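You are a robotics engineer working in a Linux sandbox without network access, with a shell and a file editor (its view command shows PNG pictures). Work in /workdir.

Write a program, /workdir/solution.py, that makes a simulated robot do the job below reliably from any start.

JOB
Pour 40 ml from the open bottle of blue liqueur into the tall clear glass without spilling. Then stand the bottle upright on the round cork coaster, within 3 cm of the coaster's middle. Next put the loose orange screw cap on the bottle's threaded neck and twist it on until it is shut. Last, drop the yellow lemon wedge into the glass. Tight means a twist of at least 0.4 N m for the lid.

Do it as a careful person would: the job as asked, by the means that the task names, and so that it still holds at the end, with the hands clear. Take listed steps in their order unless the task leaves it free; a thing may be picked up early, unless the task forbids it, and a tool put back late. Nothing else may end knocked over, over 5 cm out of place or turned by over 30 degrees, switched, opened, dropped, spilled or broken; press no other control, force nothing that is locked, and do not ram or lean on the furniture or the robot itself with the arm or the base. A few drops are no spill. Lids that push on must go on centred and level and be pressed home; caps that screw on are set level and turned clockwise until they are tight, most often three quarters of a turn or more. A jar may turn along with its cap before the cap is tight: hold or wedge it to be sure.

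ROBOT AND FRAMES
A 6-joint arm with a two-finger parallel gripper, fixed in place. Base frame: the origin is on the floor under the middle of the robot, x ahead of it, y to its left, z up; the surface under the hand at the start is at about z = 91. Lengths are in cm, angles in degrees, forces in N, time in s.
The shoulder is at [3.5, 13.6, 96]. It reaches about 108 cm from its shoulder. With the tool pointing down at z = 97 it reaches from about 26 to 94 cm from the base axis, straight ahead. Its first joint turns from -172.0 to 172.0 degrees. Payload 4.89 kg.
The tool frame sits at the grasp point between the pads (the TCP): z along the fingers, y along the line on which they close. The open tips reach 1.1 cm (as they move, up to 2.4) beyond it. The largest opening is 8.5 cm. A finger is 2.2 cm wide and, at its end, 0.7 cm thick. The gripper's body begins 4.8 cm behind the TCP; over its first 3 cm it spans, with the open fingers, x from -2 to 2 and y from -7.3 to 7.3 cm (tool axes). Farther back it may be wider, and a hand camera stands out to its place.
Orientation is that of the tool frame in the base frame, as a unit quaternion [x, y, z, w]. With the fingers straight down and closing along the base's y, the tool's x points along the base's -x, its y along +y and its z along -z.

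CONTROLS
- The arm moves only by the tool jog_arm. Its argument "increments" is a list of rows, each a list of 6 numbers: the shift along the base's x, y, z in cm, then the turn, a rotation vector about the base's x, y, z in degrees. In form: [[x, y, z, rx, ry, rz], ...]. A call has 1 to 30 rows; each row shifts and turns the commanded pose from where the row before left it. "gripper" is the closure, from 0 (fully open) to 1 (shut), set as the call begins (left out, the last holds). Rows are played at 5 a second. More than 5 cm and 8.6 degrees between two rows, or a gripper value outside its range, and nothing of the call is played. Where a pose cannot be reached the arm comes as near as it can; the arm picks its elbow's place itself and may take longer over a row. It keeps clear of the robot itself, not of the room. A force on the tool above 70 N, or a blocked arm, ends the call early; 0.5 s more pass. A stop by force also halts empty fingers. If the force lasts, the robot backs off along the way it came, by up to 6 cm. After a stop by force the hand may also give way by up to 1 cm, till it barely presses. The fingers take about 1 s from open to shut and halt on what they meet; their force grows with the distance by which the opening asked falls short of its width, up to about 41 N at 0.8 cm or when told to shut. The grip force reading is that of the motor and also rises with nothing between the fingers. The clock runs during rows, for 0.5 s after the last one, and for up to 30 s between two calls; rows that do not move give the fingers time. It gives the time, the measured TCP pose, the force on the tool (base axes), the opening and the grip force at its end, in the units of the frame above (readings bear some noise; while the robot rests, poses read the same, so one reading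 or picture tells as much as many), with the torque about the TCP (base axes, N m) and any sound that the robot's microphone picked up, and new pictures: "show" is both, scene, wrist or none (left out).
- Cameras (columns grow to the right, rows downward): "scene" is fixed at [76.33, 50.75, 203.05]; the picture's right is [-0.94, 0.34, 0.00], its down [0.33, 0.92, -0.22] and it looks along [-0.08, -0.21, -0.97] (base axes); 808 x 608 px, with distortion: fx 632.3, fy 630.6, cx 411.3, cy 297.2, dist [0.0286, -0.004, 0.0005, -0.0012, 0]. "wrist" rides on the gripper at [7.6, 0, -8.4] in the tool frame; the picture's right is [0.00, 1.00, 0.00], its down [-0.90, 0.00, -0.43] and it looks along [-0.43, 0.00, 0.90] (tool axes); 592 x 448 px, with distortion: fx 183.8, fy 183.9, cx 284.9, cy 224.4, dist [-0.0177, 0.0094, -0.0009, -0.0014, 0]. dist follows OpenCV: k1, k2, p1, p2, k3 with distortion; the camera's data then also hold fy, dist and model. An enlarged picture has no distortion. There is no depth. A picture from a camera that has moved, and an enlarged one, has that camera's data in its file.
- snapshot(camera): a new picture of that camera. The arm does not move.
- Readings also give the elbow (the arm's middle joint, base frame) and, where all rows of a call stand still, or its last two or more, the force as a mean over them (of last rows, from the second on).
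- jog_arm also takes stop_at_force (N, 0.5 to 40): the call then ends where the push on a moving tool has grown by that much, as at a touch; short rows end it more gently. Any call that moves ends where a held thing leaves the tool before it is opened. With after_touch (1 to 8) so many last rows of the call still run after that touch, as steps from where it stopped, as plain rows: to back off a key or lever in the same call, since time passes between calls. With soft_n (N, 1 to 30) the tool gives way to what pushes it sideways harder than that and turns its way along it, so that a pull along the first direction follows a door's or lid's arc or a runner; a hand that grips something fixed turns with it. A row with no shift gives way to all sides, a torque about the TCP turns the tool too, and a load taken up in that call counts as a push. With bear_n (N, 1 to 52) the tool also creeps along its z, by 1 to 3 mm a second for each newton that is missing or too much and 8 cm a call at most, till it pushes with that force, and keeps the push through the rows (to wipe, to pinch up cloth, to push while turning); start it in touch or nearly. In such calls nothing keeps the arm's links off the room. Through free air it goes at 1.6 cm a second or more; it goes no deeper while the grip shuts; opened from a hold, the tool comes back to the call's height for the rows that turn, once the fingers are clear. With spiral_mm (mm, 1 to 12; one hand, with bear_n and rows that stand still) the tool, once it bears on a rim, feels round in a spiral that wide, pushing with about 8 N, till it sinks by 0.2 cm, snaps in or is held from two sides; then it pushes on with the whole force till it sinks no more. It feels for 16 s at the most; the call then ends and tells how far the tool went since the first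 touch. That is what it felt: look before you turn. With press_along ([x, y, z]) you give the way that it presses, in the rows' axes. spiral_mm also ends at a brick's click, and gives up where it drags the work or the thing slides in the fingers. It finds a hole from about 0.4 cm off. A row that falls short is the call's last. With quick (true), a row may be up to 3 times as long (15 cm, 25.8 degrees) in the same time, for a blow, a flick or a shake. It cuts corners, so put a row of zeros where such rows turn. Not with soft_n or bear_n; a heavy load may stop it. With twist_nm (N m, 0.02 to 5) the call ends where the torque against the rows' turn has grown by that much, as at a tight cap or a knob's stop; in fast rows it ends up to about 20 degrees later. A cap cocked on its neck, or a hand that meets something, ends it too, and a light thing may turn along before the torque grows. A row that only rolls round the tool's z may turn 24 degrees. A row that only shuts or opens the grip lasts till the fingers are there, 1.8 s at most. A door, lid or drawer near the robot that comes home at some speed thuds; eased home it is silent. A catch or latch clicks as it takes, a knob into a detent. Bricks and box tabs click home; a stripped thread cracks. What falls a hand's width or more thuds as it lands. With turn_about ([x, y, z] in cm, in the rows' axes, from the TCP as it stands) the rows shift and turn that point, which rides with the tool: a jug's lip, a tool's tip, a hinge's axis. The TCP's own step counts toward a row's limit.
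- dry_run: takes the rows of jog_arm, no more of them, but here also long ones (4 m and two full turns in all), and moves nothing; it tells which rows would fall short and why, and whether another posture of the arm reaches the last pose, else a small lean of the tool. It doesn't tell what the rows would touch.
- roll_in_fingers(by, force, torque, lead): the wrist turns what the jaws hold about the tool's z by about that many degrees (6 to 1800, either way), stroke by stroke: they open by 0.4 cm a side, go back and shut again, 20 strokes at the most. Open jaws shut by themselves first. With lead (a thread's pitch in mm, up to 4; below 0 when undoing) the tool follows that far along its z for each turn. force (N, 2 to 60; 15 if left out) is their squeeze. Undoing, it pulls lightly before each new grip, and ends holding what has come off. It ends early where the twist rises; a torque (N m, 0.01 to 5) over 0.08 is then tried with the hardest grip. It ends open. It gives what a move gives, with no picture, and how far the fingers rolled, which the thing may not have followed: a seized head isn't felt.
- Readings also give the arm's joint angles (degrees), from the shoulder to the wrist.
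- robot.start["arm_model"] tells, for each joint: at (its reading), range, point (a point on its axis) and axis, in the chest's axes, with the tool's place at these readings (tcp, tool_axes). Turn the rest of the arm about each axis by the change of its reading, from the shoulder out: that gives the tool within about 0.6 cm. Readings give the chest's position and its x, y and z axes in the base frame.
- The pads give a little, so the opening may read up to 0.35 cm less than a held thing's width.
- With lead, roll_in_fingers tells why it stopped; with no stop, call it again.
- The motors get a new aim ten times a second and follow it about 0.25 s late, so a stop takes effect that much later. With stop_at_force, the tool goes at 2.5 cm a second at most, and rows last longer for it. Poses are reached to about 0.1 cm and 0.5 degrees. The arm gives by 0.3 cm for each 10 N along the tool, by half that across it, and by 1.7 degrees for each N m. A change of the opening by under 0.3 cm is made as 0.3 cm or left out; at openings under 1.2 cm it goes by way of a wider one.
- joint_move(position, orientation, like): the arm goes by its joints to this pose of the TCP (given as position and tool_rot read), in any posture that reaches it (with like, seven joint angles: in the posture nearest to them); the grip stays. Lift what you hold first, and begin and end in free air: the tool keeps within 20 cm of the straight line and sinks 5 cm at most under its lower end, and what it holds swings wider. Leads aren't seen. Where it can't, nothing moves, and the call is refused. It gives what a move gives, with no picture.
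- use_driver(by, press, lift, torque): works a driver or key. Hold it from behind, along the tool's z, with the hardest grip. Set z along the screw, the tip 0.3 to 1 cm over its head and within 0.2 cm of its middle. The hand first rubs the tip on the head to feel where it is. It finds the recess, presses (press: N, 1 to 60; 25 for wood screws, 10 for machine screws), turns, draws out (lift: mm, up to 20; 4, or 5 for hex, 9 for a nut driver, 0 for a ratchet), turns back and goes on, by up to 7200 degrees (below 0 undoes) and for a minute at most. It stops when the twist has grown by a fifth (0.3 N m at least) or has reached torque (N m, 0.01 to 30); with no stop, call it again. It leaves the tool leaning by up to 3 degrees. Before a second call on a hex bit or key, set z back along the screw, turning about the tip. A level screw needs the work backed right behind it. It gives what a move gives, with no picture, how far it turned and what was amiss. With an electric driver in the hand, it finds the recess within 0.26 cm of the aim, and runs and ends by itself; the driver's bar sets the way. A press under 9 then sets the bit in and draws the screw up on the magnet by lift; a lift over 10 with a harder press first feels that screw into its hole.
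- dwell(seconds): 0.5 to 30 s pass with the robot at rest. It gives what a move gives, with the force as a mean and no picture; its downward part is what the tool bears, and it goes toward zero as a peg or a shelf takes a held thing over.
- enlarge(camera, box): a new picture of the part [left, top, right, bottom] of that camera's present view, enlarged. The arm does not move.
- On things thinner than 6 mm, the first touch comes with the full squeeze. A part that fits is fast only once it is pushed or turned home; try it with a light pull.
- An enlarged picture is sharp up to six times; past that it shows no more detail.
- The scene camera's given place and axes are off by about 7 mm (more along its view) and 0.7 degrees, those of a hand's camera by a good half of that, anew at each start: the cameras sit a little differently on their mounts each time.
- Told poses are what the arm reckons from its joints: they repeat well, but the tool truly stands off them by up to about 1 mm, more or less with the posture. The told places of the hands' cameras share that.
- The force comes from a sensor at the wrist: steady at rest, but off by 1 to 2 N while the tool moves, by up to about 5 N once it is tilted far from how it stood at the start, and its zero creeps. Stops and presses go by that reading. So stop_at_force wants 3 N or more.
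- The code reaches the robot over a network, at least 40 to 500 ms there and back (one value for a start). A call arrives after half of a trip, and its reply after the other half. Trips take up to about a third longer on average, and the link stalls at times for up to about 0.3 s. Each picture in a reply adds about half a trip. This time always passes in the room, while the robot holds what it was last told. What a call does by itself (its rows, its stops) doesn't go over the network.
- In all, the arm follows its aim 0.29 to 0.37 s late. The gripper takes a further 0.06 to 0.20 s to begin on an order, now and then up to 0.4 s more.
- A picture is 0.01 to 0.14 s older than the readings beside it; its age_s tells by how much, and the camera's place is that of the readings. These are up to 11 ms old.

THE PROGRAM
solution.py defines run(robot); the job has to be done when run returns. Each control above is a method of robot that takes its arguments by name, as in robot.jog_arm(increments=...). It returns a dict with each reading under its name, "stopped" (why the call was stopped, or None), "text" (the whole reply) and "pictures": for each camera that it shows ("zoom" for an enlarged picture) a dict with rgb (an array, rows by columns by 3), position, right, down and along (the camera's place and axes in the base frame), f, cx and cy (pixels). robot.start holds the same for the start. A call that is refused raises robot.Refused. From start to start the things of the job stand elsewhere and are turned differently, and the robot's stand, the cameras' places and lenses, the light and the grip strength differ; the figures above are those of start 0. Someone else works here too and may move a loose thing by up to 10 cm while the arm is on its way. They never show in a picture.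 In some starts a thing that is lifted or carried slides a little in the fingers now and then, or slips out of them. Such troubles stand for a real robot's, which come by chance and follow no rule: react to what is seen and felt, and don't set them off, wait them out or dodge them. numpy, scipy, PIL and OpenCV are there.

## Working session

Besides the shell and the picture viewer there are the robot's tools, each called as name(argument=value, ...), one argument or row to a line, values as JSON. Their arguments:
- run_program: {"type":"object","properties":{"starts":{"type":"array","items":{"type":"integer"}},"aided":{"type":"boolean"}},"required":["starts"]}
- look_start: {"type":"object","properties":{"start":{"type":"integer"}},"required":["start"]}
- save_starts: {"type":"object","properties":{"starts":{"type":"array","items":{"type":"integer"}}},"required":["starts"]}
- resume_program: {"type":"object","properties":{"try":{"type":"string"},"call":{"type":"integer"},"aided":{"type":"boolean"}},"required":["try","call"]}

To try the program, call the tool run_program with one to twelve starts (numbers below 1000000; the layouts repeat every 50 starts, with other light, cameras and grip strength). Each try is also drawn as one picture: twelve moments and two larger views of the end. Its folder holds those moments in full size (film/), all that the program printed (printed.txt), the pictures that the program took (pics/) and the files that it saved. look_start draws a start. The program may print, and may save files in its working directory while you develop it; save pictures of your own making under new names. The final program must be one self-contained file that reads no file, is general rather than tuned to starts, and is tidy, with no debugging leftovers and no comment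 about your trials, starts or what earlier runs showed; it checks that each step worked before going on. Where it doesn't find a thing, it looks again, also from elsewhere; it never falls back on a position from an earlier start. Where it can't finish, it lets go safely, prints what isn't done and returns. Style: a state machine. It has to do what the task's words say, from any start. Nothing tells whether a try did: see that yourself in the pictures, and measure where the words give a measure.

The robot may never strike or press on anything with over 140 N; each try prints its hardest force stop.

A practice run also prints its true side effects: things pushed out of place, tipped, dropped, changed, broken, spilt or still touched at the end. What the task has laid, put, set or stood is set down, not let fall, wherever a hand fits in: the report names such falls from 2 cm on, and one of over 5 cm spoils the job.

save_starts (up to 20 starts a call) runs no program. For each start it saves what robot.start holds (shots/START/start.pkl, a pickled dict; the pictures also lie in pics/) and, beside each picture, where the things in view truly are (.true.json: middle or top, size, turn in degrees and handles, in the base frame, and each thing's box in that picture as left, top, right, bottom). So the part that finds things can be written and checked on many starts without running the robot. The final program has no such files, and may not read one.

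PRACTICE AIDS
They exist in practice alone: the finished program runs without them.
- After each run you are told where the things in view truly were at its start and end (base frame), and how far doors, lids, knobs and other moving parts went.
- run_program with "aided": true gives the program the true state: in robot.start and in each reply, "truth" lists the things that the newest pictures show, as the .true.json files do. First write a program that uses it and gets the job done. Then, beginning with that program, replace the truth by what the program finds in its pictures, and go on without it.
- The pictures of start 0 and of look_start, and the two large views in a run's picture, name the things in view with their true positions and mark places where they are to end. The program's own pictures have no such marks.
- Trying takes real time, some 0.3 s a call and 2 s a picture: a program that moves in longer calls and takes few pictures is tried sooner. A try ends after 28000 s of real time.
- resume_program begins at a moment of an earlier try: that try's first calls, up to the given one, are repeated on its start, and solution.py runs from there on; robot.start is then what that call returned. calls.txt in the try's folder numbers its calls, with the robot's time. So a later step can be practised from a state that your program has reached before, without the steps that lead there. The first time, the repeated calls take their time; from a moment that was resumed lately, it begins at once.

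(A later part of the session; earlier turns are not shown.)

run_program(
  starts=[345,308,309,310,311,312,313,314,315,316,317,319],
)

```text
start 345: the program ran to its end; ended at 286 s after 142 calls; force stops 0; side effects: none; picture: runs/089_start345/film.png
truly, at the start (base frame, cm): blue curacao bottle middle [75.7, 40.9, 105.9], turned 13.0 degrees; tall glass middle [88.8, 45.8, 98.5], turned 60.0 degrees; coaster middle [36.6, 23.1, 91.3], turned -36.0 degrees; lemon wedge middle [58.4, 23.8, 91.9], turned 1.0 degrees
truly, at the end (base frame, cm): blue curacao bottle middle [36.8, 23.0, 106.5], turned 70.0 degrees; tall glass middle [88.8, 45.8, 98.5], turned 60.0 degrees; coaster middle [36.6, 23.1, 91.3], turned -39.0 degrees; lemon wedge middle [87.8, 45.5, 93.3], turned -175.0 degrees; lid middle [36.8, 23.0, 120.5], turned 89.0 degrees
truly, parts that move: top bar sink unit drawer slides from 0 (shut) to 475 (open) mm: 0 at the start, 0 to 0 on the way, 0 at the end; second bar sink unit drawer slides from 0 (shut) to 475 (open) mm: 0 at the start, 0 to 0 on the way, 0 at the end
The glass holds 40.3 ml.
The cap is tight at 0.60 N m.
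All done.

start 308: the program ran to its end; ended at 266 s after 122 calls; force stops 0; side effects: none; picture: runs/089_start308/film.png
truly, at the start (base frame, cm): blue curacao bottle middle [41.3, 25.6, 105.9], turned 113.0 degrees; tall glass middle [85.1, 23.5, 98.5], turned -174.0 degrees; coaster middle [57.7, 35.4, 91.3], turned 51.0 degrees; lemon wedge middle [94.5, 0.1, 91.9], turned -12.0 degrees
truly, at the end (base frame, cm): blue curacao bottle middle [57.5, 35.1, 106.5], turned 4.0 degrees; tall glass middle [85.1, 23.5, 98.5], turned -174.0 degrees; coaster middle [57.6, 35.4, 91.3], turned 49.0 degrees; lid middle [57.5, 35.1, 120.5], turned 96.0 degrees
truly, parts that move: top bar sink unit drawer slides from 0 (shut) to 475 (open) mm: 0 at the start, 0 to 0 on the way, 0 at the end; second bar sink unit drawer slides from 0 (shut) to 475 (open) mm: 0 at the start, 0 to 0 on the way, 0 at the end
The glass holds 40.4 ml.
The cap is tight at 0.45 N m.
All done.

start 309: the program ran to its end; ended at 269 s after 126 calls; force stops 0; side effects: none; picture: runs/089_start309/film.png
truly, at the start (base frame, cm): blue curacao bottle middle [37.9, 44.7, 105.9], turned 5.0 degrees; tall glass middle [92.1, 36.3, 98.5], turned 116.0 degrees; coaster middle [75.2, 25.0, 91.3], turned 129.0 degrees; lemon wedge middle [92.0, 12.6, 91.9], turned -7.0 degrees
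truly, at the end (base frame, cm): blue curacao bottle middle [74.6, 24.9, 106.5], turned -147.0 degrees; tall glass middle [92.1, 36.3, 98.5], turned 116.0 degrees; coaster middle [75.1, 24.9, 91.3], turned 125.0 degrees; lemon wedge middle [92.0, 34.9, 93.2], turned 164.0 degrees; lid middle [74.6, 24.9, 120.5], turned -47.0 degrees
truly, parts that move: top bar sink unit drawer slides from 0 (shut) to 475 (open) mm: 0 at the start, 0 to 0 on the way, 0 at the end; second bar sink unit drawer slides from 0 (shut) to 475 (open) mm: 0 at the start, 0 to 0 on the way, 0 at the end
The glass holds 38.7 ml.
The cap is tight at 0.57 N m.
All done.

start 310: the program ran to its end; ended at 271 s after 132 calls; force stops 0; side effects: none; picture: runs/089_start310/film.png
truly, at the start (base frame, cm): blue curacao bottle middle [42.3, 40.6, 105.9], turned -154.0 degrees; tall glass middle [88.2, 12.8, 98.5], turned -51.0 degrees; coaster middle [67.4, 35.9, 91.3], turned -126.0 degrees; lemon wedge middle [85.4, 25.5, 91.9], turned 66.0 degrees
truly, at the end (base frame, cm): blue curacao bottle middle [67.0, 35.9, 106.5], turned -164.0 degrees; tall glass middle [88.2, 12.8, 98.5], turned -51.0 degrees; coaster middle [67.4, 35.8, 91.3], turned -129.0 degrees; lid middle [67.0, 35.9, 120.5], turned 108.0 degrees
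truly, parts that move: top bar sink unit drawer slides from 0 (shut) to 475 (open) mm: 0 at the start, 0 to 0 on the way, 0 at the end; second bar sink unit drawer slides from 0 (shut) to 475 (open) mm: 0 at the start, 0 to 0 on the way, 0 at the end
The glass holds 39.1 ml.
The cap is tight at 0.54 N m.
All done.

start 311: the program ran to its end; ended at 294 s after 121 calls; force stops 0; side effects: none; picture: runs/089_start311/film.png
truly, at the start (base frame, cm): blue curacao bottle middle [57.8, 48.0, 105.9], turned -88.0 degrees; tall glass middle [74.0, 32.3, 98.5], turned -110.0 degrees; coaster middle [46.2, 27.7, 91.3], turned 71.0 degrees; lemon wedge middle [65.8, 7.7, 91.9], turned 131.0 degrees
truly, at the end (base frame, cm): blue curacao bottle middle [45.9, 27.8, 106.5], turned -31.0 degrees; tall glass middle [74.0, 32.3, 98.5], turned -110.0 degrees; coaster middle [46.3, 27.8, 91.3], turned 69.0 degrees; lemon wedge middle [73.1, 32.5, 93.3], turned 168.0 degrees; lid middle [45.9, 27.7, 120.5], turned 89.0 degrees; lime wedge middle [89.1, 3.9, 91.9], turned -135.0 degrees
truly, parts that move: top bar sink unit drawer slides from 0 (shut) to 475 (open) mm: 0 at the start, 0 to 0 on the way, 0 at the end; second bar sink unit drawer slides from 0 (shut) to 475 (open) mm: 0 at the start, 0 to 0 on the way, 0 at the end
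The glass holds 38.6 ml.
The cap is tight at 0.62 N m.
All done.

start 312: the program ran to its end; ended at 288 s after 137 calls; force stops 0; side effects: none; picture: runs/089_start312/film.png
truly, at the start (base frame, cm): blue curacao bottle middle [77.8, 60.6, 105.9], turned 157.0 degrees; tall glass middle [93.7, 13.7, 98.5], turned 163.0 degrees; coaster middle [53.2, 15.4, 91.3], turned 70.0 degrees; lemon wedge middle [88.4, 26.4, 91.9], turned -153.0 degrees
truly, at the end (base frame, cm): blue curacao bottle middle [52.9, 15.2, 106.5], turned 72.0 degrees; tall glass middle [93.7, 13.7, 98.5], turned 163.0 degrees; coaster middle [53.1, 15.4, 91.3], turned 67.0 degrees; lid middle [52.9, 15.2, 120.5], turned -77.0 degrees; lime wedge middle [98.3, 6.1, 91.9], turned -135.0 degrees
truly, parts that move: top bar sink unit drawer slides from 0 (shut) to 475 (open) mm: 0 at the start, 0 to 0 on the way, 0 at the end; second bar sink unit drawer slides from 0 (shut) to 475 (open) mm: 0 at the start, 0 to 0 on the way, 0 at the end
The glass holds 38.1 ml.
The cap is tight at 0.58 N m.
All done.

start 313: the program ran to its end; ended at 265 s after 129 calls; force stops 0; side effects: none; picture: runs/089_start313/film.png
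truly, at the start (base frame, cm): blue curacao bottle middle [33.3, 43.1, 105.9], turned -172.0 degrees; tall glass middle [79.8, 37.4, 98.5], turned 76.0 degrees; coaster middle [70.4, 30.8, 91.3], turned -140.0 degrees; lemon wedge middle [86.1, 15.0, 91.9], turned 70.0 degrees
truly, at the end (base frame, cm): blue curacao bottle middle [70.3, 31.0, 106.5], turned 41.0 degrees; tall glass middle [79.8, 37.4, 98.5], turned 76.0 degrees; coaster middle [70.3, 30.9, 91.3], turned -144.0 degrees; lid middle [70.3, 31.0, 120.5], turned 6.0 degrees
truly, parts that move: top bar sink unit drawer slides from 0 (shut) to 475 (open) mm: 0 at the start, 0 to 0 on the way, 0 at the end; second bar sink unit drawer slides from 0 (shut) to 475 (open) mm: 0 at the start, 0 to 0 on the way, 0 at the end
The glass holds 39.4 ml.
The cap is tight at 0.62 N m.
All done.

start 314: the program ran to its end; ended at 302 s after 144 calls; force stops 0; side effects: none; picture: runs/089_start314/film.png
truly, at the start (base frame, cm): blue curacao bottle middle [62.3, 57.4, 105.9], turned -151.0 degrees; tall glass middle [75.2, 47.2, 98.5], turned 36.0 degrees; coaster middle [59.4, 35.6, 91.3], turned 166.0 degrees; lemon wedge middle [73.8, 27.1, 91.9], turned 85.0 degrees
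truly, at the end (base frame, cm): blue curacao bottle middle [59.5, 35.4, 106.5], turned 175.0 degrees; tall glass middle [75.2, 47.2, 98.5], turned 36.0 degrees; coaster middle [59.3, 35.6, 91.3], turned 163.0 degrees; lemon wedge middle [75.3, 46.3, 93.3], turned 98.0 degrees; lid middle [59.5, 35.4, 120.5], turned 86.0 degrees; lime wedge middle [91.9, 13.9, 91.9], turned -135.0 degrees
truly, parts that move: top bar sink unit drawer slides from 0 (shut) to 475 (open) mm: 0 at the start, 0 to 0 on the way, 0 at the end; second bar sink unit drawer slides from 0 (shut) to 475 (open) mm: 0 at the start, 0 to 0 on the way, 0 at the end
The glass holds 38.3 ml.
The cap is tight at 0.52 N m.
All done.

start 315: the program ran to its end; ended at 322 s after 151 calls; force stops 0; side effects: none; picture: runs/089_start315/film.png
truly, at the start (base frame, cm): blue curacao bottle middle [29.8, 59.6, 105.9], turned -96.0 degrees; tall glass middle [72.2, 22.9, 98.5], turned -123.0 degrees; coaster middle [54.4, 18.0, 91.3], turned -25.0 degrees; lemon wedge middle [63.9, 1.4, 91.9], turned 92.0 degrees
truly, at the end (base frame, cm): blue curacao bottle middle [54.3, 17.6, 106.5], turned 178.0 degrees; tall glass middle [72.2, 22.9, 98.5], turned -123.0 degrees; coaster middle [54.4, 18.0, 91.3], turned -27.0 degrees; lid middle [54.3, 17.6, 120.5], turned -21.0 degrees; lime wedge middle [78.5, 14.5, 91.9], turned -135.0 degrees
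truly, parts that move: top bar sink unit drawer slides from 0 (shut) to 475 (open) mm: 0 at the start, 0 to 0 on the way, 0 at the end; second bar sink unit drawer slides from 0 (shut) to 475 (open) mm: 0 at the start, 0 to 0 on the way, 0 at the end
The glass holds 40.6 ml.
The cap is tight at 0.47 N m.
All done.

start 316: the program ran to its end; ended at 288 s after 127 calls; force stops 0; side effects: none; picture: runs/089_start316/film.png
truly, at the start (base frame, cm): blue curacao bottle middle [30.7, 33.7, 105.9], turned -54.0 degrees; tall glass middle [81.6, 27.7, 98.5], turned -122.0 degrees; coaster middle [48.6, 20.8, 91.3], turned -169.0 degrees; lemon wedge middle [90.6, -6.4, 91.9], turned 30.0 degrees
truly, at the end (base frame, cm): blue curacao bottle middle [48.4, 21.3, 106.5], turned -102.0 degrees; tall glass middle [81.6, 27.7, 98.5], turned -122.0 degrees; coaster middle [48.6, 20.8, 91.3], turned -172.0 degrees; lid middle [48.4, 21.3, 120.5], turned 88.0 degrees; lime wedge middle [82.9, -2.1, 91.9], turned -135.0 degrees
truly, parts that move: top bar sink unit drawer slides from 0 (shut) to 475 (open) mm: 0 at the start, 0 to 0 on the way, 0 at the end; second bar sink unit drawer slides from 0 (shut) to 475 (open) mm: 0 at the start, 0 to 0 on the way, 0 at the end
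The glass holds 38.7 ml.
The cap is tight at 0.52 N m.
All done.

start 317: the program ran to its end; ended at 362 s after 153 calls; force stops 0; side effects: none; picture: runs/089_start317/film.png
truly, at the start (base frame, cm): blue curacao bottle middle [60.9, 57.3, 105.9], turned -3.0 degrees; tall glass middle [81.5, 38.7, 98.5], turned -83.0 degrees; coaster middle [68.7, 46.6, 91.3], turned -41.0 degrees; lemon wedge middle [74.5, 14.5, 91.9], turned -170.0 degrees
truly, at the end (base frame, cm): blue curacao bottle middle [66.8, 45.6, 106.5], turned -25.0 degrees; tall glass middle [81.5, 38.7, 98.5], turned -83.0 degrees; coaster middle [66.9, 45.6, 91.3], turned -46.0 degrees; lemon wedge middle [81.0, 38.0, 93.4], turned 64.0 degrees; lid middle [66.8, 45.6, 120.5], turned -28.0 degrees
truly, parts that move: top bar sink unit drawer slides from 0 (shut) to 475 (open) mm: 0 at the start, 0 to 0 on the way, 0 at the end; second bar sink unit drawer slides from 0 (shut) to 475 (open) mm: 0 at the start, 0 to 0 on the way, 0 at the end
The glass holds 40.0 ml.
The cap is tight at 0.61 N m.
All done.

start 319: the program ran to its end; ended at 244 s after 118 calls; force stops 0; side effects: none; picture: runs/089_start319/film.png
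truly, at the start (base frame, cm): blue curacao bottle middle [67.1, 57.6, 105.9], turned 163.0 degrees; tall glass middle [75.4, 17.6, 98.5], turned -153.0 degrees; coaster middle [49.5, 19.0, 91.3], turned -179.0 degrees; lemon wedge middle [70.9, 6.2, 91.9], turned 60.0 degrees
truly, at the end (base frame, cm): blue curacao bottle middle [49.5, 18.8, 106.5], turned -150.0 degrees; tall glass middle [75.4, 17.6, 98.5], turned -153.0 degrees; coaster middle [49.5, 19.0, 91.3], turned 179.0 degrees; lemon wedge middle [74.9, 17.2, 93.2], turned -154.0 degrees; lid middle [49.5, 18.8, 120.5], turned 26.0 degrees; lime wedge middle [96.1, 11.0, 91.9], turned -135.0 degrees
truly, parts that move: top bar sink unit drawer slides from 0 (shut) to 475 (open) mm: 0 at the start, 0 to 0 on the way, 0 at the end; second bar sink unit drawer slides from 0 (shut) to 475 (open) mm: 0 at the start, 0 to 0 on the way, 0 at the end
The glass holds 41.3 ml.
The cap is tight at 0.48 N m.
All done.
```

```bash
cd /workdir/dev; python endp.py 089; cat endp.py; for s in 345 317 315; do echo == $s; cat ../runs/089_start$s/printed.txt; done
```

```text
import sys,glob,cv2; from mont import mont
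ims=[];lab=[]
for d in sorted(glob.glob('/workdir/runs/%s_*'%sys.argv[1])):
    f=sorted(glob.glob(d+'/pics/*_zoom.png'))[-1]; im=cv2.imread(f); h,w=im.shape[:2]; ims.append(im[h//8:-h//8,w//5:-w//5].copy()); lab.append(d[-3:])
for f in sys.argv[2:]: ims.append(cv2.imread('/workdir/runs/'+f)); lab.append(f[-14:])
mont(ims,6,230,labels=lab)
== 345
The glass holds 40.3 ml.
The cap is tight at 0.60 N m.
All done.
== 317
The glass holds 40.0 ml.
The cap is tight at 0.61 N m.
All done.
== 315
The glass holds 40.6 ml.
The cap is tight at 0.47 N m.
All done.
```

View /workdir/dev/m.jpg

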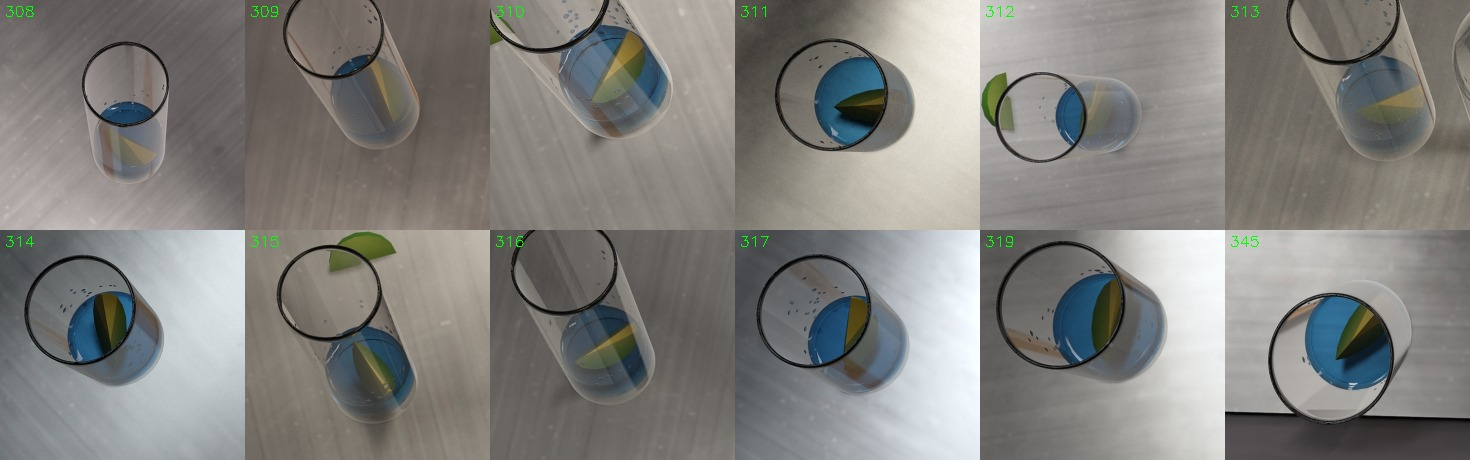

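```bash
cd /workdir/runs/089_start317; ls; ls film; ls pics | grep png | head -100; cut -c1-200 calls.txt | head -120
```

```text
calls.txt
film
film.png
pics
printed.txt
solution.py
00_0s.png
01_28s.png
02_46s.png
03_67s.png
04_85s.png
05_106s.png
06_127s.png
07_163s.png
08_205s.png
09_249s.png
10_293s.png
11_362s.png
000_scene.png
000_wrist.png
003_zoom.png
005_zoom.png
009_zoom.png
012_zoom.png
014_zoom.png
020_zoom.png
027_zoom.png
034_scene.png
035_zoom.png
039_scene.png
042_scene.png
044_wrist.png
047_wrist.png
050_scene.png
054_zoom.png
059_zoom.png
062_zoom.png
067_zoom.png
070_zoom.png
075_zoom.png
077_zoom.png
083_zoom.png
085_zoom.png
090_zoom.png
092_zoom.png
097_zoom.png
100_zoom.png
105_zoom.png
107_zoom.png
112_zoom.png
117_zoom.png
123_zoom.png
124_scene.png
130_zoom.png
134_zoom.png
138_zoom.png
139_zoom.png
150_zoom.png
170_zoom.png
172_scene.png
175_zoom.png
183_zoom.png
187_zoom.png
1 8.6 s jog_arm
2 8.9 s enlarge
3 11.8 s jog_arm
4 12.1 s enlarge
5 15.1 s jog_arm
6 16.9 s jog_arm
7 17.4 s enlarge
8 20.2 s jog_arm
9 20.5 s enlarge
10 23.8 s jog_arm
11 24.2 s enlarge
12 28.2 s jog_arm
13 32.4 s jog_arm
14 34.2 s jog_arm
15 34.5 s enlarge
16 36.7 s jog_arm
17 39.9 s jog_arm
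18 42.4 s jog_arm
19 46.0 s jog_arm
20 46.5 s enlarge
21 51.0 s jog_arm
22 55.7 s jog_arm
23 57.4 s joint_move
24 61.4 s jog_arm
25 61.7 s snapshot
26 62.4 s enlarge
27 65.5 s jog_arm
28 66.8 s dwell
29 67.2 s snapshot
30 70.4 s jog_arm
31 71.8 s dwell
32 72.2 s snapshot
33 74.7 s jog_arm
34 75.0 s snapshot
35 79.0 s jog_arm
36 79.3 s snapshot
37 85.0 s jog_arm
38 85.4 s snapshot
39 89.6 s jog_arm
40 92.5 s jog_arm
41 92.9 s enlarge
42 95.7 s jog_arm
43 99.7 s jog_arm
44 102.5 s jog_arm
45 102.9 s enlarge
46 106.0 s jog_arm
47 106.3 s enlarge
48 109.2 s jog_arm
49 113.0 s jog_arm
50 115.8 s jog_arm
51 116.2 s enlarge
52 119.5 s jog_arm
53 120.0 s enlarge
54 122.8 s jog_arm
55 126.9 s jog_arm
56 129.8 s jog_arm
57 130.1 s enlarge
58 133.5 s jog_arm
59 133.8 s enlarge
60 136.7 s jog_arm
61 139.3 s jog_arm
62 142.2 s jog_arm
63 142.7 s enlarge
64 146.1 s jog_arm
65 146.5 s enlarge
66 149.3 s jog_arm
67 153.4 s jog_arm
68 156.4 s jog_arm
69 156.8 s enlarge
70 159.9 s jog_arm
71 160.3 s enlarge
72 163.3 s jog_arm
73 165.7 s jog_arm
74 168.6 s jog_arm
75 168.9 s enlarge
76 172.2 s jog_arm
77 172.5 s enlarge
78 175.3 s jog_arm
79 178.8 s jog_arm
80 181.6 s jog_arm
81 181.9 s enlarge
82 185.1 s jog_arm
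83 185.4 s enlarge
84 188.4 s jog_arm
85 190.9 s jog_arm
86 193.8 s jog_arm
87 194.2 s enlarge
88 196.3 s jog_arm
89 200.3 s jog_arm
90 205.0 s jog_arm
91 205.4 s enlarge
92 209.6 s jog_arm
93 212.1 s jog_arm
94 214.9 s jog_arm
95 217.8 s jog_arm
96 218.1 s enlarge
97 218.7 s snapshot
98 221.3 s jog_arm
99 225.9 s jog_arm
100 227.7 s joint_move
101 231.9 s jog_arm
102 232.3 s enlarge
103 234.2 s jog_arm
104 237.9 s jog_arm
105 240.2 s jog_arm
106 240.6 s enlarge
107 243.5 s jog_arm
108 248.6 s jog_arm
109 248.9 s enlarge
110 249.4 s enlarge
111 251.4 s jog_arm
112 253.3 s jog_arm
113 256.8 s jog_arm
114 260.6 s jog_arm
115 262.5 s jog_arm
116 265.0 s jog_arm
117 270.7 s jog_arm
118 276.4 s jog_arm
119 276.7 s enlarge
120 279.1 s jog_arm
```

View /workdir/runs/089_start317/film.png

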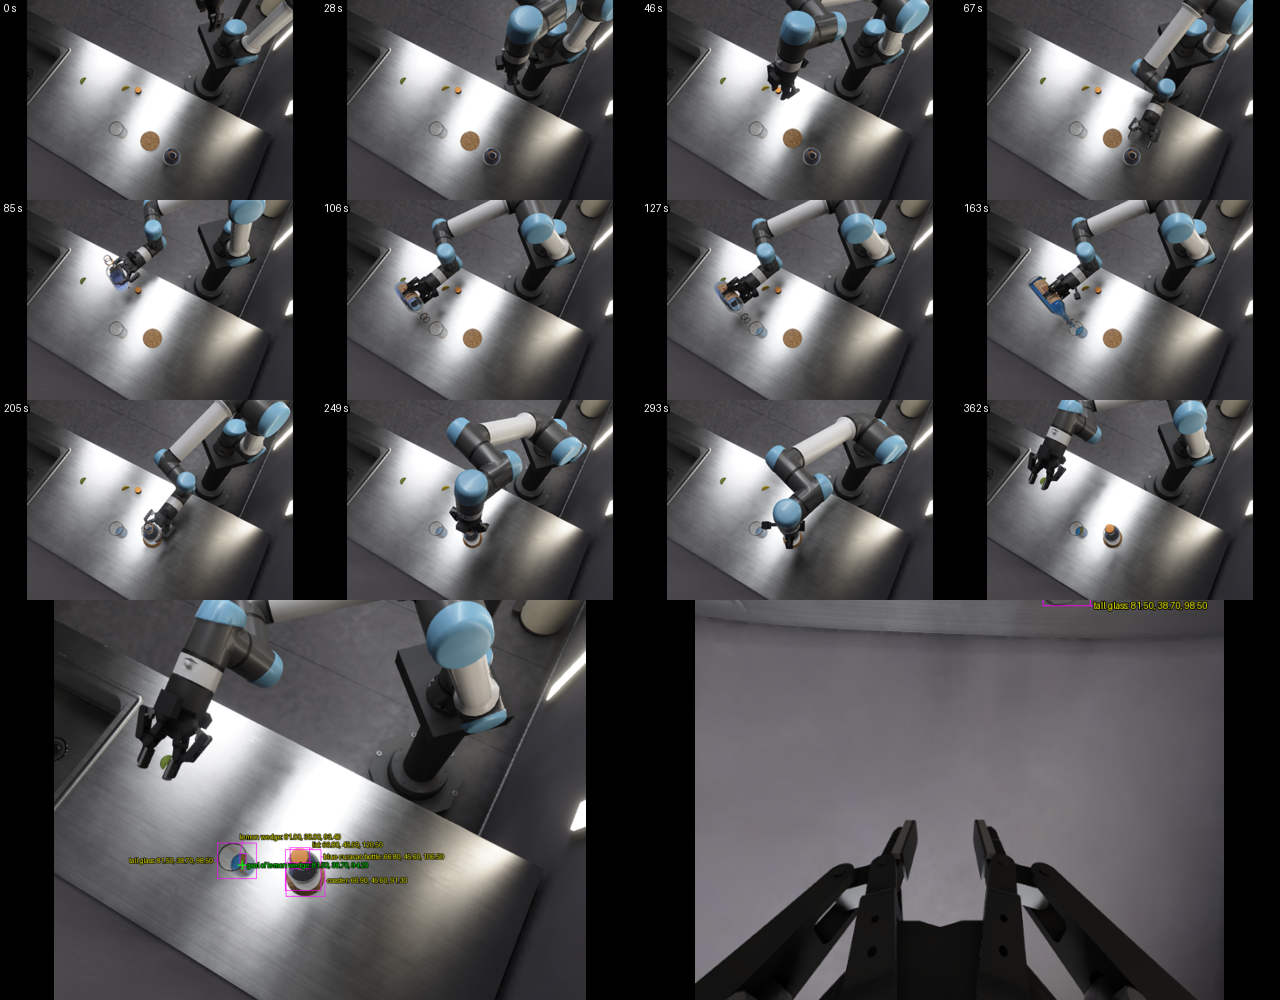

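```bash
cd /workdir; sed -n 1,560p solution.py
```

```text
"""Pour a measure of liqueur, stand and cap the bottle, and garnish the glass.

The fixed camera finds the things and notices when they are moved. The hand camera, calibrated on
the coaster, gives the places that the fingers go to, and the level in the glass. Lengths are in cm,
angles in degrees, forces in N, torques in N m and volumes in ml.
"""
import copy
import itertools
from collections import Counter

import cv2
import numpy as np
from numpy.linalg import norm
from scipy.ndimage import maximum_filter1d
from scipy.optimize import least_squares
from scipy.spatial.transform import Rotation, Slerp

# The job.
MEASURE = 40.0
TIGHT = 0.4

# The things.
COUNTER = 91.0
COASTER_RADIUS, COASTER_HEIGHT = 5.0, 0.6
BOTTLE_RADIUS, BOTTLE_HEIGHT = 3.7, 29.8
MOUTH_RADIUS = 1.27
COLLAR_RADIUS, COLLAR_FOOT, COLLAR_TOP = 1.73, 27.15, 27.5
CAP_RADIUS, CAP_HEIGHT = 1.75, 2.4
CAPPED_HEIGHT = 30.1
RIM_RADIUS, GLASS_HEIGHT = 3.05, 15.0
BORE_RADIUS, GLASS_FLOOR, MENISCUS = 2.85, 1.2, 0.08
FILM = 3.5  # the volume that just covers the glass's floor
WEDGE_LENGTH, WEDGE_HEIGHT = 4.8, 1.8

# The liqueur runs at FLOW * (degrees past the tilt that brings it to the lip) ** 1.5 ml a second.
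FLOW, ML_PER_DEGREE = 3.8, 46.0
FULL, FLOWING, READY = 81.5, 84.0, 62.0  # tilts: where a full bottle begins to run, a usual one, and well short

# The arm and its hand.
BASE = np.array([6.0, 0.0, 96.0])
STAND = [(6.0, 0.0, 8.0, 12.0), (-7.5, -22.0, 9.5, 150.0)]  # its foot and the mast behind it: x, y, radius, height
UPPER_ARM, FOREARM, WRIST_SIDE, WRIST_OUT, HAND = 42.5, 39.2, 13.4, 10.0, 24.2
JOINT_RANGE = np.array([[-167, -92, 4, -63, -166, -172], [167, 109, 161, 270, 166, 172]])
OPEN, FINGER_TIP, FINGER_HALF_WIDTH, PALM = 8.5, 2.35, 1.1, 4.8
# The posture of the wrist is the sign of the fifth joint; a SIDEWAYS hand takes the one with the wrist on top.
OVERHAND, FLIPPED, SIDEWAYS = 1, -1, 0
IN_LINE = 13.0  # this near to zero, the fifth joint is only driven across, with the other joints at rest
PALM_REACH, PALM_PUSH = 77.5, 63.0  # how far out the palm lies flat on the bottle's cap, and how hard it presses
ACROSS, ASKEW = 4.5, 6.3  # openings round the wedge: across it, or askew where there is no room for that
PINCH = 1.35  # the opening asked for a hold on the wedge
HOVER = 2.6  # the held cap's height above the mouth while the hand camera looks at the two
SHOULDER, SLACK = 18.0, 1.5  # the highest safe grip on the bottle, and how far it may have slid down unnoticed
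LIFT = 8.0  # how far the bottle is lifted from its spot
BOTTLE_GRIPS = (12.0, 0), (16.3, 0), (16.3, 12), (16.6, 17), (16.6, 24)  # height on the bottle, pitch of the fingers

X, Y, UP = np.eye(3)
STILL = [0.0] * 6


class Trouble(Exception):
    """A step could not be carried through."""


# ---------------------------------------------------------------- geometry

def turn(axis, degrees):
    return Rotation.from_rotvec(np.asarray(axis) * degrees, degrees=True).as_matrix()


def turn_between(first, second):
    """Rotation vector that takes the first axes to the second."""
    return Rotation.from_matrix(second @ np.swapaxes(first, -1, -2)).as_rotvec(degrees=True)


def heading(azimuth):
    return turn(UP, azimuth) @ X


def azimuth_of(vector):
    return np.degrees(np.arctan2(vector[1], vector[0]))


def at(spot, height):
    """The point that high above the counter at a spot."""
    return np.array([spot[0], spot[1], COUNTER + height])


def downward(azimuth, lean=0.0):
    """Fingers down with the camera towards the azimuth; a lean swings the fingers that way."""
    return turn(UP, azimuth) @ turn(Y, -lean) @ np.diag([1.0, -1.0, -1.0])


def level(azimuth):
    """Fingers level and pointing along the azimuth, with the camera on top."""
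    return downward(azimuth, 90)


def skeleton(joints):
    """Tool place, tool axes and the points along the arm, for one or many sets of joint angles."""
    swing, shoulder, bend, pitch, yaw, roll = np.radians(np.moveaxis(joints, -1, 0))[..., None]
    ahead = np.cos(swing) * X + np.sin(swing) * Y
    left = np.cross(UP, ahead)

    def tilted(angle):
        return np.sin(angle) * ahead + np.cos(angle) * UP

    elbow = BASE + UPPER_ARM * tilted(shoulder)
    first = elbow + FOREARM * tilted(shoulder + bend)
    second = first + WRIST_SIDE * left
    back, out = tilted(shoulder + bend - pitch), tilted(shoulder + bend - pitch + np.pi / 2)
    third = second + WRIST_OUT * out
    z, across = np.cos(yaw) * left - np.sin(yaw) * back, np.sin(yaw) * left + np.cos(yaw) * back
    x = np.sin(roll) * across - np.cos(roll) * out
    points = BASE + WRIST_SIDE * left, elbow + WRIST_SIDE * left, elbow, first, second, third
    return third + HAND * z, np.stack([x, np.cross(z, x), z], -1), np.stack(points, -2)


def joints_for(place, axes, posture):
    """Joint angles that reach a pose with the elbow up, or None."""
    wrist = place - HAND * axes[:, 2] - BASE
    if norm(wrist[:2]) < WRIST_SIDE + 3:
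        return None
    swing = azimuth_of(wrist) - np.degrees(np.arcsin(WRIST_SIDE / norm(wrist[:2])))
    plane = turn(UP, swing)
    wrist, z = wrist @ plane, axes[:, 2] @ plane
    posture = posture or (FLIPPED if z[0] > 0 else OVERHAND)
    tilt = np.arctan2(-posture * z[0], -posture * z[2])
    out, up = wrist[0] - WRIST_OUT * np.cos(tilt), wrist[2] + WRIST_OUT * np.sin(tilt)
    stretch = (out ** 2 + up ** 2 - UPPER_ARM ** 2 - FOREARM ** 2) / (2 * UPPER_ARM * FOREARM)
    if abs(stretch) > 1:
        return None
    bend = np.arccos(stretch)
    shoulder = np.arctan2(out, up) - np.arctan2(FOREARM * np.sin(bend), UPPER_ARM + FOREARM * stretch)
    yaw = posture * np.arccos(np.clip(z[1], -1, 1))
    joints = np.r_[swing, np.degrees([shoulder, bend, shoulder + bend - tilt, yaw]), 0.0]
    joints[3] = (joints[3] + 76) % 360 - 76
    joints[5] = azimuth_of(axes[:, 0] @ skeleton(joints)[1])
    return joints if (joints > JOINT_RANGE[0]).all() and (joints < JOINT_RANGE[1]).all() else None


def raised(joints, height, pull):
    """The same turn of the wrist, with the tool at least that high and drawn in by `pull`."""
    place, _, points = skeleton(joints)
    out, _, up = (points[3] - BASE) @ turn(UP, joints[0])
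    reach = UPPER_ARM + FOREARM - 1.5
    up = min(up + max(height - place[2], 0), reach - 10)
    out = min(max(out - pull, min(out, 30)), np.sqrt(reach ** 2 - up ** 2))
    stretch = (out ** 2 + up ** 2 - UPPER_ARM ** 2 - FOREARM ** 2) / (2 * UPPER_ARM * FOREARM)
    bend = np.arccos(np.clip(stretch, -1, 1))
    shoulder = np.arctan2(out, up) - np.arctan2(FOREARM * np.sin(bend), UPPER_ARM + FOREARM * stretch)
    shoulder, bend = np.degrees([shoulder, bend])
    pitch = joints[3] + shoulder + bend - joints[1] - joints[2]
    return np.array([joints[0], shoulder, bend, pitch, joints[4], joints[5]])


def between(corners, step):
    """Joint angles along straight legs through the corners, at most `step` apart."""
    legs = [np.linspace(a, b, int(abs(b - a).max() / step) + 2)[1:] for a, b in zip(corners, corners[1:])]
    return np.vstack([corners[0], *legs])


def joint_path(corners, step):
    """The way that the arm takes through the corners: it changes the wrist's posture in one step."""
    path = between(corners, step)
    path[1:-1, 4] = np.copysign(np.maximum(abs(path[1:-1, 4]), IN_LINE), path[1:-1, 4])
    return path


# ---------------------------------------------------------------- room and planning

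def hand_balls(gap, load):
    """Balls (x, y, z, radius) in the tool frame round the hand, with those of the load that it holds."""
    half, tip = gap / 2, np.interp(gap, [3.4, 5, 7.3, OPEN], [FINGER_TIP, 2.15, 1.55, 1.1])
    finger = [(half + 0.3, tip - 1.1, 1.1), (half + 0.6, -1.3, 1.4), (half + 1.2, -3.6, 1.9),
              (4.2 + 0.3 * half, -6.3, 2.1), (3.8, -9.0, 2.6)]
    balls = [(0, side * y, z, radius) for y, z, radius in finger for side in (-1, 1)]
    balls += [(0, 0, -7.6, 2.7), (0, 0, -10.5, 4.1), (0, 0, -14.5, 4.3), (0, 0, -19, 4.7), (0, 0, -24.2, 5.8),
              (-3.9, 0, -9.4, 2.0), (-3.9, 0, -12, 2.0), (8.0, 0, -9.7, 3.1)]
    return np.array([*balls, *load])


ARM_BALLS = [  # the point of the skeleton, the share of the way from it to the next, and the radius
    *[(0, share, 6.5) for share in (0.2, 0.4, 0.6, 0.8, 1.0)], (1, -0.15, 7.0), (2, 0, 6.5),
    *[(2, share, 5.3) for share in (0.17, 0.33, 0.5, 0.67, 0.83)],
    *[(3, share, 5.5) for share in (-0.19, 0.15, 0.55)], *[(4, share, 5.5) for share in (-0.25, 0.3, 1.0)]]
ARM_SHARES = np.array([np.eye(6)[point] * (1 - share) + np.eye(6)[point + 1] * share for point, share, _ in ARM_BALLS])
ARM_RADII = np.array(ARM_BALLS)[:, 2]
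BIG_LINKS = 11  # the first so many balls lie where the hand could swing into its own arm
SMALL_LOAD = ((-1, 0, 1.2, 1.3), (1, 0, 1.2, 1.3))

POSTS = {  # upright cylinders (radius, height) round each thing
    "bottle": [(4.3, 20.0), (3.2, 22.5), (2.4, 31.0)],
    "glass": [(3.7, GLASS_HEIGHT)],
    "coaster": [(COASTER_RADIUS, COASTER_HEIGHT)],
    "cap": [(CAP_RADIUS, CAP_HEIGHT)],
    "lemon": [(WEDGE_LENGTH / 2, WEDGE_HEIGHT)],
    "lime": [(WEDGE_LENGTH / 2, WEDGE_HEIGHT)],
}


class Room:
    """Where the things stand, and which moves keep clear of them.

    Walls run along the counter's edges, so the rectangle in those directions round everything that
    has stood in the room is free of them. Moves are chosen to stay inside it.
    """

    def __init__(self, eye):
        self.eye = eye
        self.spots = {}
        self.edges = np.eye(2)
        self.filled = [(*BASE[:2], 25.0)]

    def put(self, name, spot):
        self.spots[name] = np.array(spot[:2], float)
        self.filled.append((*spot[:2], POSTS[name][0][0] + 1.5))

    def free(self, spot, but):
        """The distance from a spot to the nearest thing but one."""
        return min(norm(spot - other) - POSTS[name][0][0] for name, other in self.spots.items() if name != but)

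    def balls(self, joints, gap, load):
        place, axes, points = skeleton(np.atleast_2d(joints))
        hand = hand_balls(gap, load)
        centres = place[:, None] + hand[:, :3] @ np.swapaxes(axes, 1, 2)
        return np.concatenate([ARM_SHARES @ points, centres], 1), np.r_[ARM_RADII, hand[:, 3]]

    def note_arm(self, joints, gap):
        centres, radii = self.balls(joints, gap, ())
        self.filled += [(x, y, radius) for (x, y, _), radius in zip(centres[0], radii)]

    def clearance(self, joints, gap, load=(), handled=()):
        """For each set of joint angles: the least gap to a thing, and the reach past the free rectangle."""
        centres, radii = self.balls(joints, gap, load)
        posts = np.array(STAND + [(*spot, *post) for name, spot in self.spots.items() if name not in handled
                                  for post in POSTS[name]])
        beside = norm(centres[:, :, None, :2] - posts[:, :2], axis=-1) - posts[:, 2]
        above = centres[:, :, None, 2] - COUNTER - posts[:, 3]
        gaps = np.where((beside > 0) & (above > 0), np.hypot(beside, above), np.maximum(beside, above))
        gaps[:, :BIG_LINKS, 0] = np.inf
        gaps = np.minimum(gaps.min(-1), centres[..., 2] - COUNTER) - radii
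        own = norm(centres[:, len(ARM_RADII):, None] - centres[:, None, :BIG_LINKS], axis=-1)
        own -= radii[len(ARM_RADII):, None] + radii[:BIG_LINKS]

        filled = np.array(self.filled)
        inside, ours = filled[:, :2] @ self.edges, centres[..., :2] @ self.edges
        low, high = (inside - filled[:, 2:]).min(0), (inside + filled[:, 2:]).max(0)
        past = np.maximum(low - ours, ours - high).max(-1) + radii
        return np.minimum(gaps.min(1), own.min((1, 2))), past.max(1).clip(0)

    def hidden(self, joints, gap, load, point, radius):
        """How deeply the arm stands in the fixed camera's view of a disc."""
        centres, radii = self.balls(joints, gap, load)
        sight = (self.eye - point) / norm(self.eye - point)
        along = np.maximum((centres - point) @ sight, 0)
        return max(0.0, (radii + radius - norm(centres - point - along[..., None] * sight, axis=-1)).max())

    def cost(self, poses, posture, gap, load=(), handled=(), margin=2.5, least=-0.3):
        """How awkward a run of poses is: infinite if one is out of reach or touches something.

        Gaps cost a little under `margin`, and much under `least`.
        """
        joints = []
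        for pose in poses:
            joints.append(joints_for(*pose, posture))
            if joints[-1] is None:
                return np.inf
        joints = np.array(joints)
        gaps, past = self.clearance(joints, gap, load, handled)
        if gaps.min() < -0.3 or abs(np.diff(joints, axis=0)).max(initial=0) > 100 or np.ptp(np.sign(joints[:, 4])):
            return np.inf
        wrist_in_line = np.maximum(abs(abs(joints[:, 4]) - 90) - 55, 0).max()
        stretched = np.maximum(abs(joints[:, 2] - 85) - 62, 0).max()
        return 3 * np.maximum(margin - gaps, 0).mean() ** 2 + 30 * max(least - gaps.min(), 0) + 2 * past.max() \
            + 0.4 * wrist_in_line + 0.3 * stretched

    def aside(self, joints, gap, load, point, radius):
        """Joint angles, not far from these, that leave the fixed camera's view of a disc free."""
        def options():
            for swing, height, pull in itertools.product(range(-60, 61, 10), (40, 50), (0, 15, 30, 45)):
                goal = raised(joints + swing * np.eye(6)[0], COUNTER + height, pull)
                if (goal > JOINT_RANGE[0]).all() and (goal < JOINT_RANGE[1]).all():
                    gaps, past = self.clearance(goal, gap, load)
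                    yield 5 * max(4 - gaps[0], 0) + 2 * past[0] + self.hidden(goal, gap, load, point, radius) \
                        + norm(goal - joints) / 40, goal
        return cheapest(options(), "no place to stand aside")

    def route(self, start, goal, gap, load, upright):
        """Corners of a path in joint space that keeps clear of everything, and the load upright if asked."""
        margin = np.minimum(self.clearance(np.array([start, goal]), gap, load)[0] - 0.2, 3.5)
        ends, (first, _), _ = skeleton(np.array([start, goal]))

        def cost(path):
            joints = joint_path(path, 2.5)
            if np.ptp(np.sign(joints[:, 4])):
                joints = between(joints, 2.6)
            if (joints < JOINT_RANGE[0] - 3).any() or (joints > JOINT_RANGE[1] + 3).any():
                return np.inf
            gaps, past = self.clearance(joints, gap, load)
            place, axes, _ = skeleton(joints)
            tilt = upright * np.degrees(np.arccos(np.clip(axes[:, 2] @ first[2], -1, 1))).max()
            wanted = np.minimum(margin + 0.25 * norm(place[:, None] - ends, axis=-1), 3.5).min(1)
            if tilt > 30 or (gaps < np.minimum(wanted, 1.0) - 0.5).any():
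                return np.inf
            return norm(np.diff(place, axis=0), axis=1).sum() / 10 + len(joints) / 20 + tilt / 10 \
                + 8 * np.maximum(wanted - gaps, 0).max() + 2 * past.max()

        least, path = min(((cost(path), path) for path in paths_between(start, goal)), key=lambda option: option[0])
        return path if np.isfinite(least) else explore(start, goal, lambda *leg: cost(leg) < 35)


def paths_between(start, goal):
    """Ways between two sets of joint angles: direct, or raised and drawn in."""
    yield [start, goal]
    for height, pull in itertools.product(COUNTER + np.array([8, 16, 24, 32, 38, 46, 54]), (0, 12, 25)):
        up, over = raised(start, height, pull), raised(goal, height, pull)
        yield from ([start, up, goal], [start, over, goal], [start, up, over, goal])
        for middle in ((up + over) / 2, np.r_[up[:3], over[3] + sum(up[1:3] - over[1:3]), over[4:]],
                       np.r_[over[:3], up[3] + sum(over[1:3] - up[1:3]), up[4:]]):
            yield [start, raised(start, height, 0), middle, raised(goal, height, 0), goal]


def explore(start, goal, free):
    """A way between two sets of joint angles, from random trees of `free` legs that grow from both ends."""
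    chance, trees = np.random.default_rng(0), ([[start]], [[goal]])
    low, high = np.clip([np.minimum(start, goal) - 45, np.maximum(start, goal) + 45], *JOINT_RANGE)
    for side in (0, 1) * 2000:
        target = chance.uniform(low, high)
        branch = min(trees[side], key=lambda path: norm(path[-1] - target))
        node = branch[-1] + (target - branch[-1]) * min(chance.uniform(10, 60) / norm(target - branch[-1]), 1)
        wrist = (skeleton(node)[2][-1] - BASE) @ heading(node[0])
        if abs(node[4]) > IN_LINE and node[2] > 15 and wrist > 20 and free(branch[-1], node):
            other = min(trees[1 - side], key=lambda path: norm(path[-1] - node))
            trees[side].append([*branch, node])
            if free(node, other[-1]):
                rest, path = [*branch, node, *other[::-1]][::-1 if side else 1], [start]
                while len(rest) > 1:
                    rest = rest[max((k for k in range(2, len(rest)) if free(rest[0], rest[k])), default=1):]
                    path.append(rest[0])
                return path
    raise Trouble("no clear way for the arm")


def cheapest(options, trouble):
    cost, choice = min(options, key=lambda option: option[0], default=(np.inf, None))
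    if not np.isfinite(cost):
        raise Trouble(trouble)
    return choice


def azimuths(spot):
    """Directions for a level hand at a spot, with a small cost for turning away from the robot's own."""
    return [(abs(off) / 60, azimuth_of(spot - BASE[:2]) + off) for off in range(-96, 113, 8)]


def plan_overview(room, point):
    """A pose from which the hand camera looks down on a point and the counter round it."""
    def options():
        outward = azimuth_of(point - BASE)
        for rise, lean in itertools.product((18, 26, 38), (0, 20, 40, 60)):
            place = point + rise * (UP - np.tan(np.radians(lean / 1.5 + 10)) * heading(outward))
            pose = place, downward(outward + 180, -lean)
            yield room.cost([pose], OVERHAND, OPEN, margin=6) + lean / 10 + abs(rise - 26) / 5, pose
    return cheapest(options(), "no place to look from")


def plan_calibration(room):
    """Two heights over the coaster, and at each two turns of the hand half a circle apart."""
    def options():
        spot = room.spots["coaster"]
        inward = np.r_[BASE[:2] - spot, 0] / norm(BASE[:2] - spot)
        for azimuth, (low, high), shift in itertools.product(
                azimuth_of(inward) + np.arange(-15, 166, 30), ((7, 21), (11, 24), (18, 33), (31, 40)),
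                range(0, 360, 60)):
            aside = heading(shift)
            places = at(spot, high) + 6 * aside + 0.2 * high * inward, at(spot, low) + 0.2 * low * (aside + inward)
            poses = [(place, downward(azimuth - roll)) for roll in range(0, 181, 30) for place in places]
            yield room.cost(poses, OVERHAND, OPEN, margin=5) + low / 3, (places, azimuth)
    return cheapest(options(), "no room to look at the coaster")


class Grip:
    """How the hand holds the bottle: so high above its foot, with the fingers pitched down so far.

    The bottle's own axes have their origin at the grip, x towards the mouth and y the same as the tool's.
    """

    def __init__(self, height, pitch):
        self.height, self.pitch, self.upright_pitch = height, pitch, pitch

    def tool(self, axes):
        """The tool's axes for the given axes of the bottle."""
        return axes @ turn(Y, -self.pitch)

    def load(self):
        balls = [(x, 0, 0, 3.9) for x in np.linspace(3.9 - SLACK, 18.5, 7)]
        balls += [(x, 0, 0, 1.8) for x in (24, 26.2, 28.4)]
        balls += [(1 - SLACK, y, z, 1.2) for y, z in ((2.8, 0), (-2.8, 0), (0, 2.8), (0, -2.8))]
        return [(*turn(Y, self.pitch) @ (x - self.height, y, z), radius) for x, y, z, radius in balls]

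    def pose(self, spot, azimuth, base, short=0.0):
        """The hand at a bottle whose foot is `base` above the counter, or so far short of it along the fingers."""
        axes = self.tool(level(azimuth))
        return at(spot, base + self.height) - short * axes[:, 2], axes

    def approach(self, spot, azimuth, base):
        """The poses from which the hand camera sees the collar, short of the bottle, and round it."""
        short, axes = self.pose(spot, azimuth, base, 7.5)
        return [(at(short, base + 29), axes), (short, axes), self.pose(spot, azimuth, base)]


def hold_options(room, spot, base, grip):
    """Costs and azimuths for the hand round a bottle at a spot; its way in leaves room to sag over the glass."""
    for extra, azimuth in azimuths(spot):
        look = grip.approach(spot, azimuth, base)[0]
        way = [grip.pose(spot, azimuth, base - 0.7, short) for short in (7.5, 5, 2.5, 0)]
        lifted = [grip.pose(spot, azimuth, base + rise) for rise in (4.5, LIFT)]
        yield extra + room.cost([look, *way], SIDEWAYS, OPEN, (), ["bottle"], least=0.5) \
            + room.cost(lifted, SIDEWAYS, 7.3, grip.load(), ["bottle"]), azimuth


def plan_bottle_grip(room, base):
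    """The grip and the azimuth to take the bottle with, such that it can also be stood on the coaster."""
    def options():
        for rank, (height, pitch) in enumerate(BOTTLE_GRIPS):
            grip = Grip(height, pitch)
            taking, azimuth = min(hold_options(room, room.spots["bottle"], base, grip))
            standing, _ = min(hold_options(room, room.spots["coaster"], COASTER_HEIGHT, grip))
            yield 1.5 * height + 2.5 * rank + taking + min(standing, 1000), (grip, azimuth)
    return cheapest(options(), "no way to have the hand round the bottle")


class Pour:
    """Poses that tip the held bottle sideways over the glass."""

    BACK = 16.0

    def __init__(self, glass, grip, azimuth, side):
        self.glass, self.grip, self.azimuth, self.side = glass, grip, azimuth, side

    def axes(self, tilt):
        return level(self.azimuth) @ turn(UP, self.side * tilt)

    def pose(self, tilt, back=0.0):
        """The pose at a tilt, drawn so far back from the glass."""
        lip = (BOTTLE_HEIGHT - self.grip.height) * X + self.side * MOUTH_RADIUS * Y
        target = at(self.glass, GLASS_HEIGHT + 2.0) - 0.6 * self.side * level(self.azimuth)[:, 1]
        place = target - self.axes(max(tilt, FLOWING)) @ lip - back * heading(self.azimuth)
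        lowest = heading(tilt)[:2] @ (self.grip.height + SLACK, BOTTLE_RADIUS)
        place[2] = max(place[2], COUNTER + lowest + 4.0)
        return place, self.grip.tool(self.axes(tilt))

    def ready(self, back=0.0):
        """Tipped, but well short of running. Drawn back by BACK, the hand camera sees the level."""
        return self.pose(READY, back)


def plan_pour(room, grip):
    def options():
        glass = room.spots["glass"]
        for (extra, azimuth), side in itertools.product(azimuths(glass), (1, -1)):
            pour = Pour(glass, grip, azimuth, side)
            poses = [pour.pose(0, Pour.BACK), pour.pose(30, Pour.BACK), pour.ready(Pour.BACK),
                     pour.ready(Pour.BACK / 2), pour.ready(), pour.pose(FLOWING + 5)]
            cost = room.cost(poses, SIDEWAYS, 7.3, grip.load(), ["glass"])
            if np.isfinite(cost):
                joints = joints_for(*poses[4], SIDEWAYS)
                yield extra + cost + room.hidden(joints, 7.3, (), at(glass, GLASS_HEIGHT + 2), 4.0), pour
    return cheapest(options(), "no way to tip the bottle over the glass")


def plan_righting(room, pour):
    """How far back from the glass the bottle is brought upright: as far as the arm has room for."""
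    return min((pour.BACK, 11.0, 6.0, 0.0), key=lambda back: room.cost(
        [pour.pose(tilt, back) for tilt in (READY, 30, 0)], SIDEWAYS, 7.3, pour.grip.load(), ["glass"]) - 3 * back)


def outflow(past, seconds):
    """The volume that runs out of the bottle in that time when it is tilted so far past the lip."""
    past = np.maximum(past, 1e-6)
    return ML_PER_DEGREE * (past - (past ** -0.5 + FLOW * seconds / (2 * ML_PER_DEGREE)) ** -2)


def fit_brim(doses):
    """The tilt at which the unpoured liqueur reached the lip, from doses (tilt, seconds, volume before, after)."""
    brims = FULL + np.arange(-3, 10, 0.02)
    misfit = 0.1 * (brims - FULL) ** 2
    for tilt, seconds, before, after in doses:
        expected, got = outflow(tilt - brims - before / ML_PER_DEGREE, seconds), after - before
        misfit = 0.75 * misfit + ((expected - got) / (1 + 0.05 * (expected + abs(got)))) ** 2
    return brims[misfit.argmin()]


def palm_pose(spot, azimuth, above=0.0):
    """The open hand with its palm on the cap of the bottle that stands on the coaster."""
    return at(spot, COASTER_HEIGHT + CAPPED_HEIGHT - PALM + above), downward(azimuth)


def plan_palm(room):
    """The azimuth that leaves most room to turn clockwise, and the hand's joint angles clear above the cap."""
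    def options():
        spot = room.spots["bottle"]
        across = heading(azimuth_of(spot - BASE[:2]) - 90)
        for azimuth, lean in itertools.product(range(0, 360, 10), (0, 10, 20, 30)):
            place, axes = palm_pose(spot, azimuth, 7.5)
            low = joints_for(*palm_pose(spot, azimuth, 0.6), OVERHAND)
            high = joints_for(place, turn(across, lean) @ axes, OVERHAND)
            if low is not None and high is not None and high[2] > 12 and abs(high[5] - low[5]) < 30:
                yield low[5] + 3 * lean, (azimuth, high)
    return cheapest(options(), "the palm does not reach the cap")


def plan_drawing(room):
    """Poses for the fingertips behind the coaster, before and after they draw it within the palm's reach."""
    def options():
        spot = room.spots["coaster"]
        inward = azimuth_of(BASE[:2] - spot)
        for way, length, back, lean in itertools.product(
                inward + np.arange(-45, 46, 15), np.arange(1.2, 15, 0.8), (1, -1), (0, 20, 40)):
            spare = PALM_REACH - norm(spot + length * heading(way)[:2] - BASE[:2])
            if spare > 0.3:
                axes = downward(way + 90 + 90 * back, back * lean)
                touching = 5.7 - lean / 100  # how far behind its middle the fingers meet the coaster's edge
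                poses = [pinch_poses(spot + (shift - touching) * heading(way)[:2], axes, 4.0, 0.1)[1]
                         for shift in (-0.9, length)]
                crowding = max(COASTER_RADIUS + 1 - room.free(spot + length * heading(way)[:2], "coaster"), 0)
                yield room.cost(poses, OVERHAND, 4.0, (), ["coaster"]) + 5 * crowding + max(1.5 - spare, 0) \
                    + length / 5 + lean / 10 + 20 * (length > 4.5), poses
    return cheapest(options(), "no way to draw the coaster nearer")


def cap_pose(spot, cap, axes, above):
    """The hand with the foot of the cap, given in the tool frame, so far above the standing bottle's mouth."""
    return at(spot, COASTER_HEIGHT + BOTTLE_HEIGHT + above) - axes @ cap, axes


def plan_screwing(room, lean, cap):
    """For fingers that lean so on the cap: the cost, the azimuth to begin at and how far one stroke turns."""
    spot = room.spots["bottle"]
    options = [(np.inf, 0, 0)]
    for azimuth in azimuth_of(BASE[:2] - spot) + np.arange(-40, 181, 10):
        cost = room.cost([cap_pose(spot, cap, downward(azimuth, lean), HOVER)], OVERHAND, 3.5, SMALL_LOAD, ["bottle"])
        stroke = 0
        while stroke < 320 and np.isfinite(cost):
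            poses = [cap_pose(spot, cap, downward(azimuth - angle, lean), -1.5) for angle in (stroke, stroke + 20)]
            if room.cost(poses, OVERHAND, 5.0, (), ["bottle"]) > cost + 12:
                break
            stroke += 20
        if stroke >= 60:
            options.append((cost + max(lean / 1.5, -lean / 2) + (320 - stroke) / 25, azimuth, stroke))
    return min(options)


def pinch_poses(spot, axes, gap, floor):
    """A pose from which the hand camera sees a low thing, and the pinch with the pads' lowest corner at `floor`."""
    corner = FINGER_TIP * -axes[2, 2] + FINGER_HALF_WIDTH * abs(axes[2, 0]) + (gap / 2 + 0.7) * abs(axes[2, 1])
    place = at(spot, 0) - (FINGER_TIP - 0.9) * axes[:, 2]
    place[2] = COUNTER + floor + corner
    return [(place + 2.5 * UP - 3.5 * axes[:, 2], axes), (place, axes)]
```

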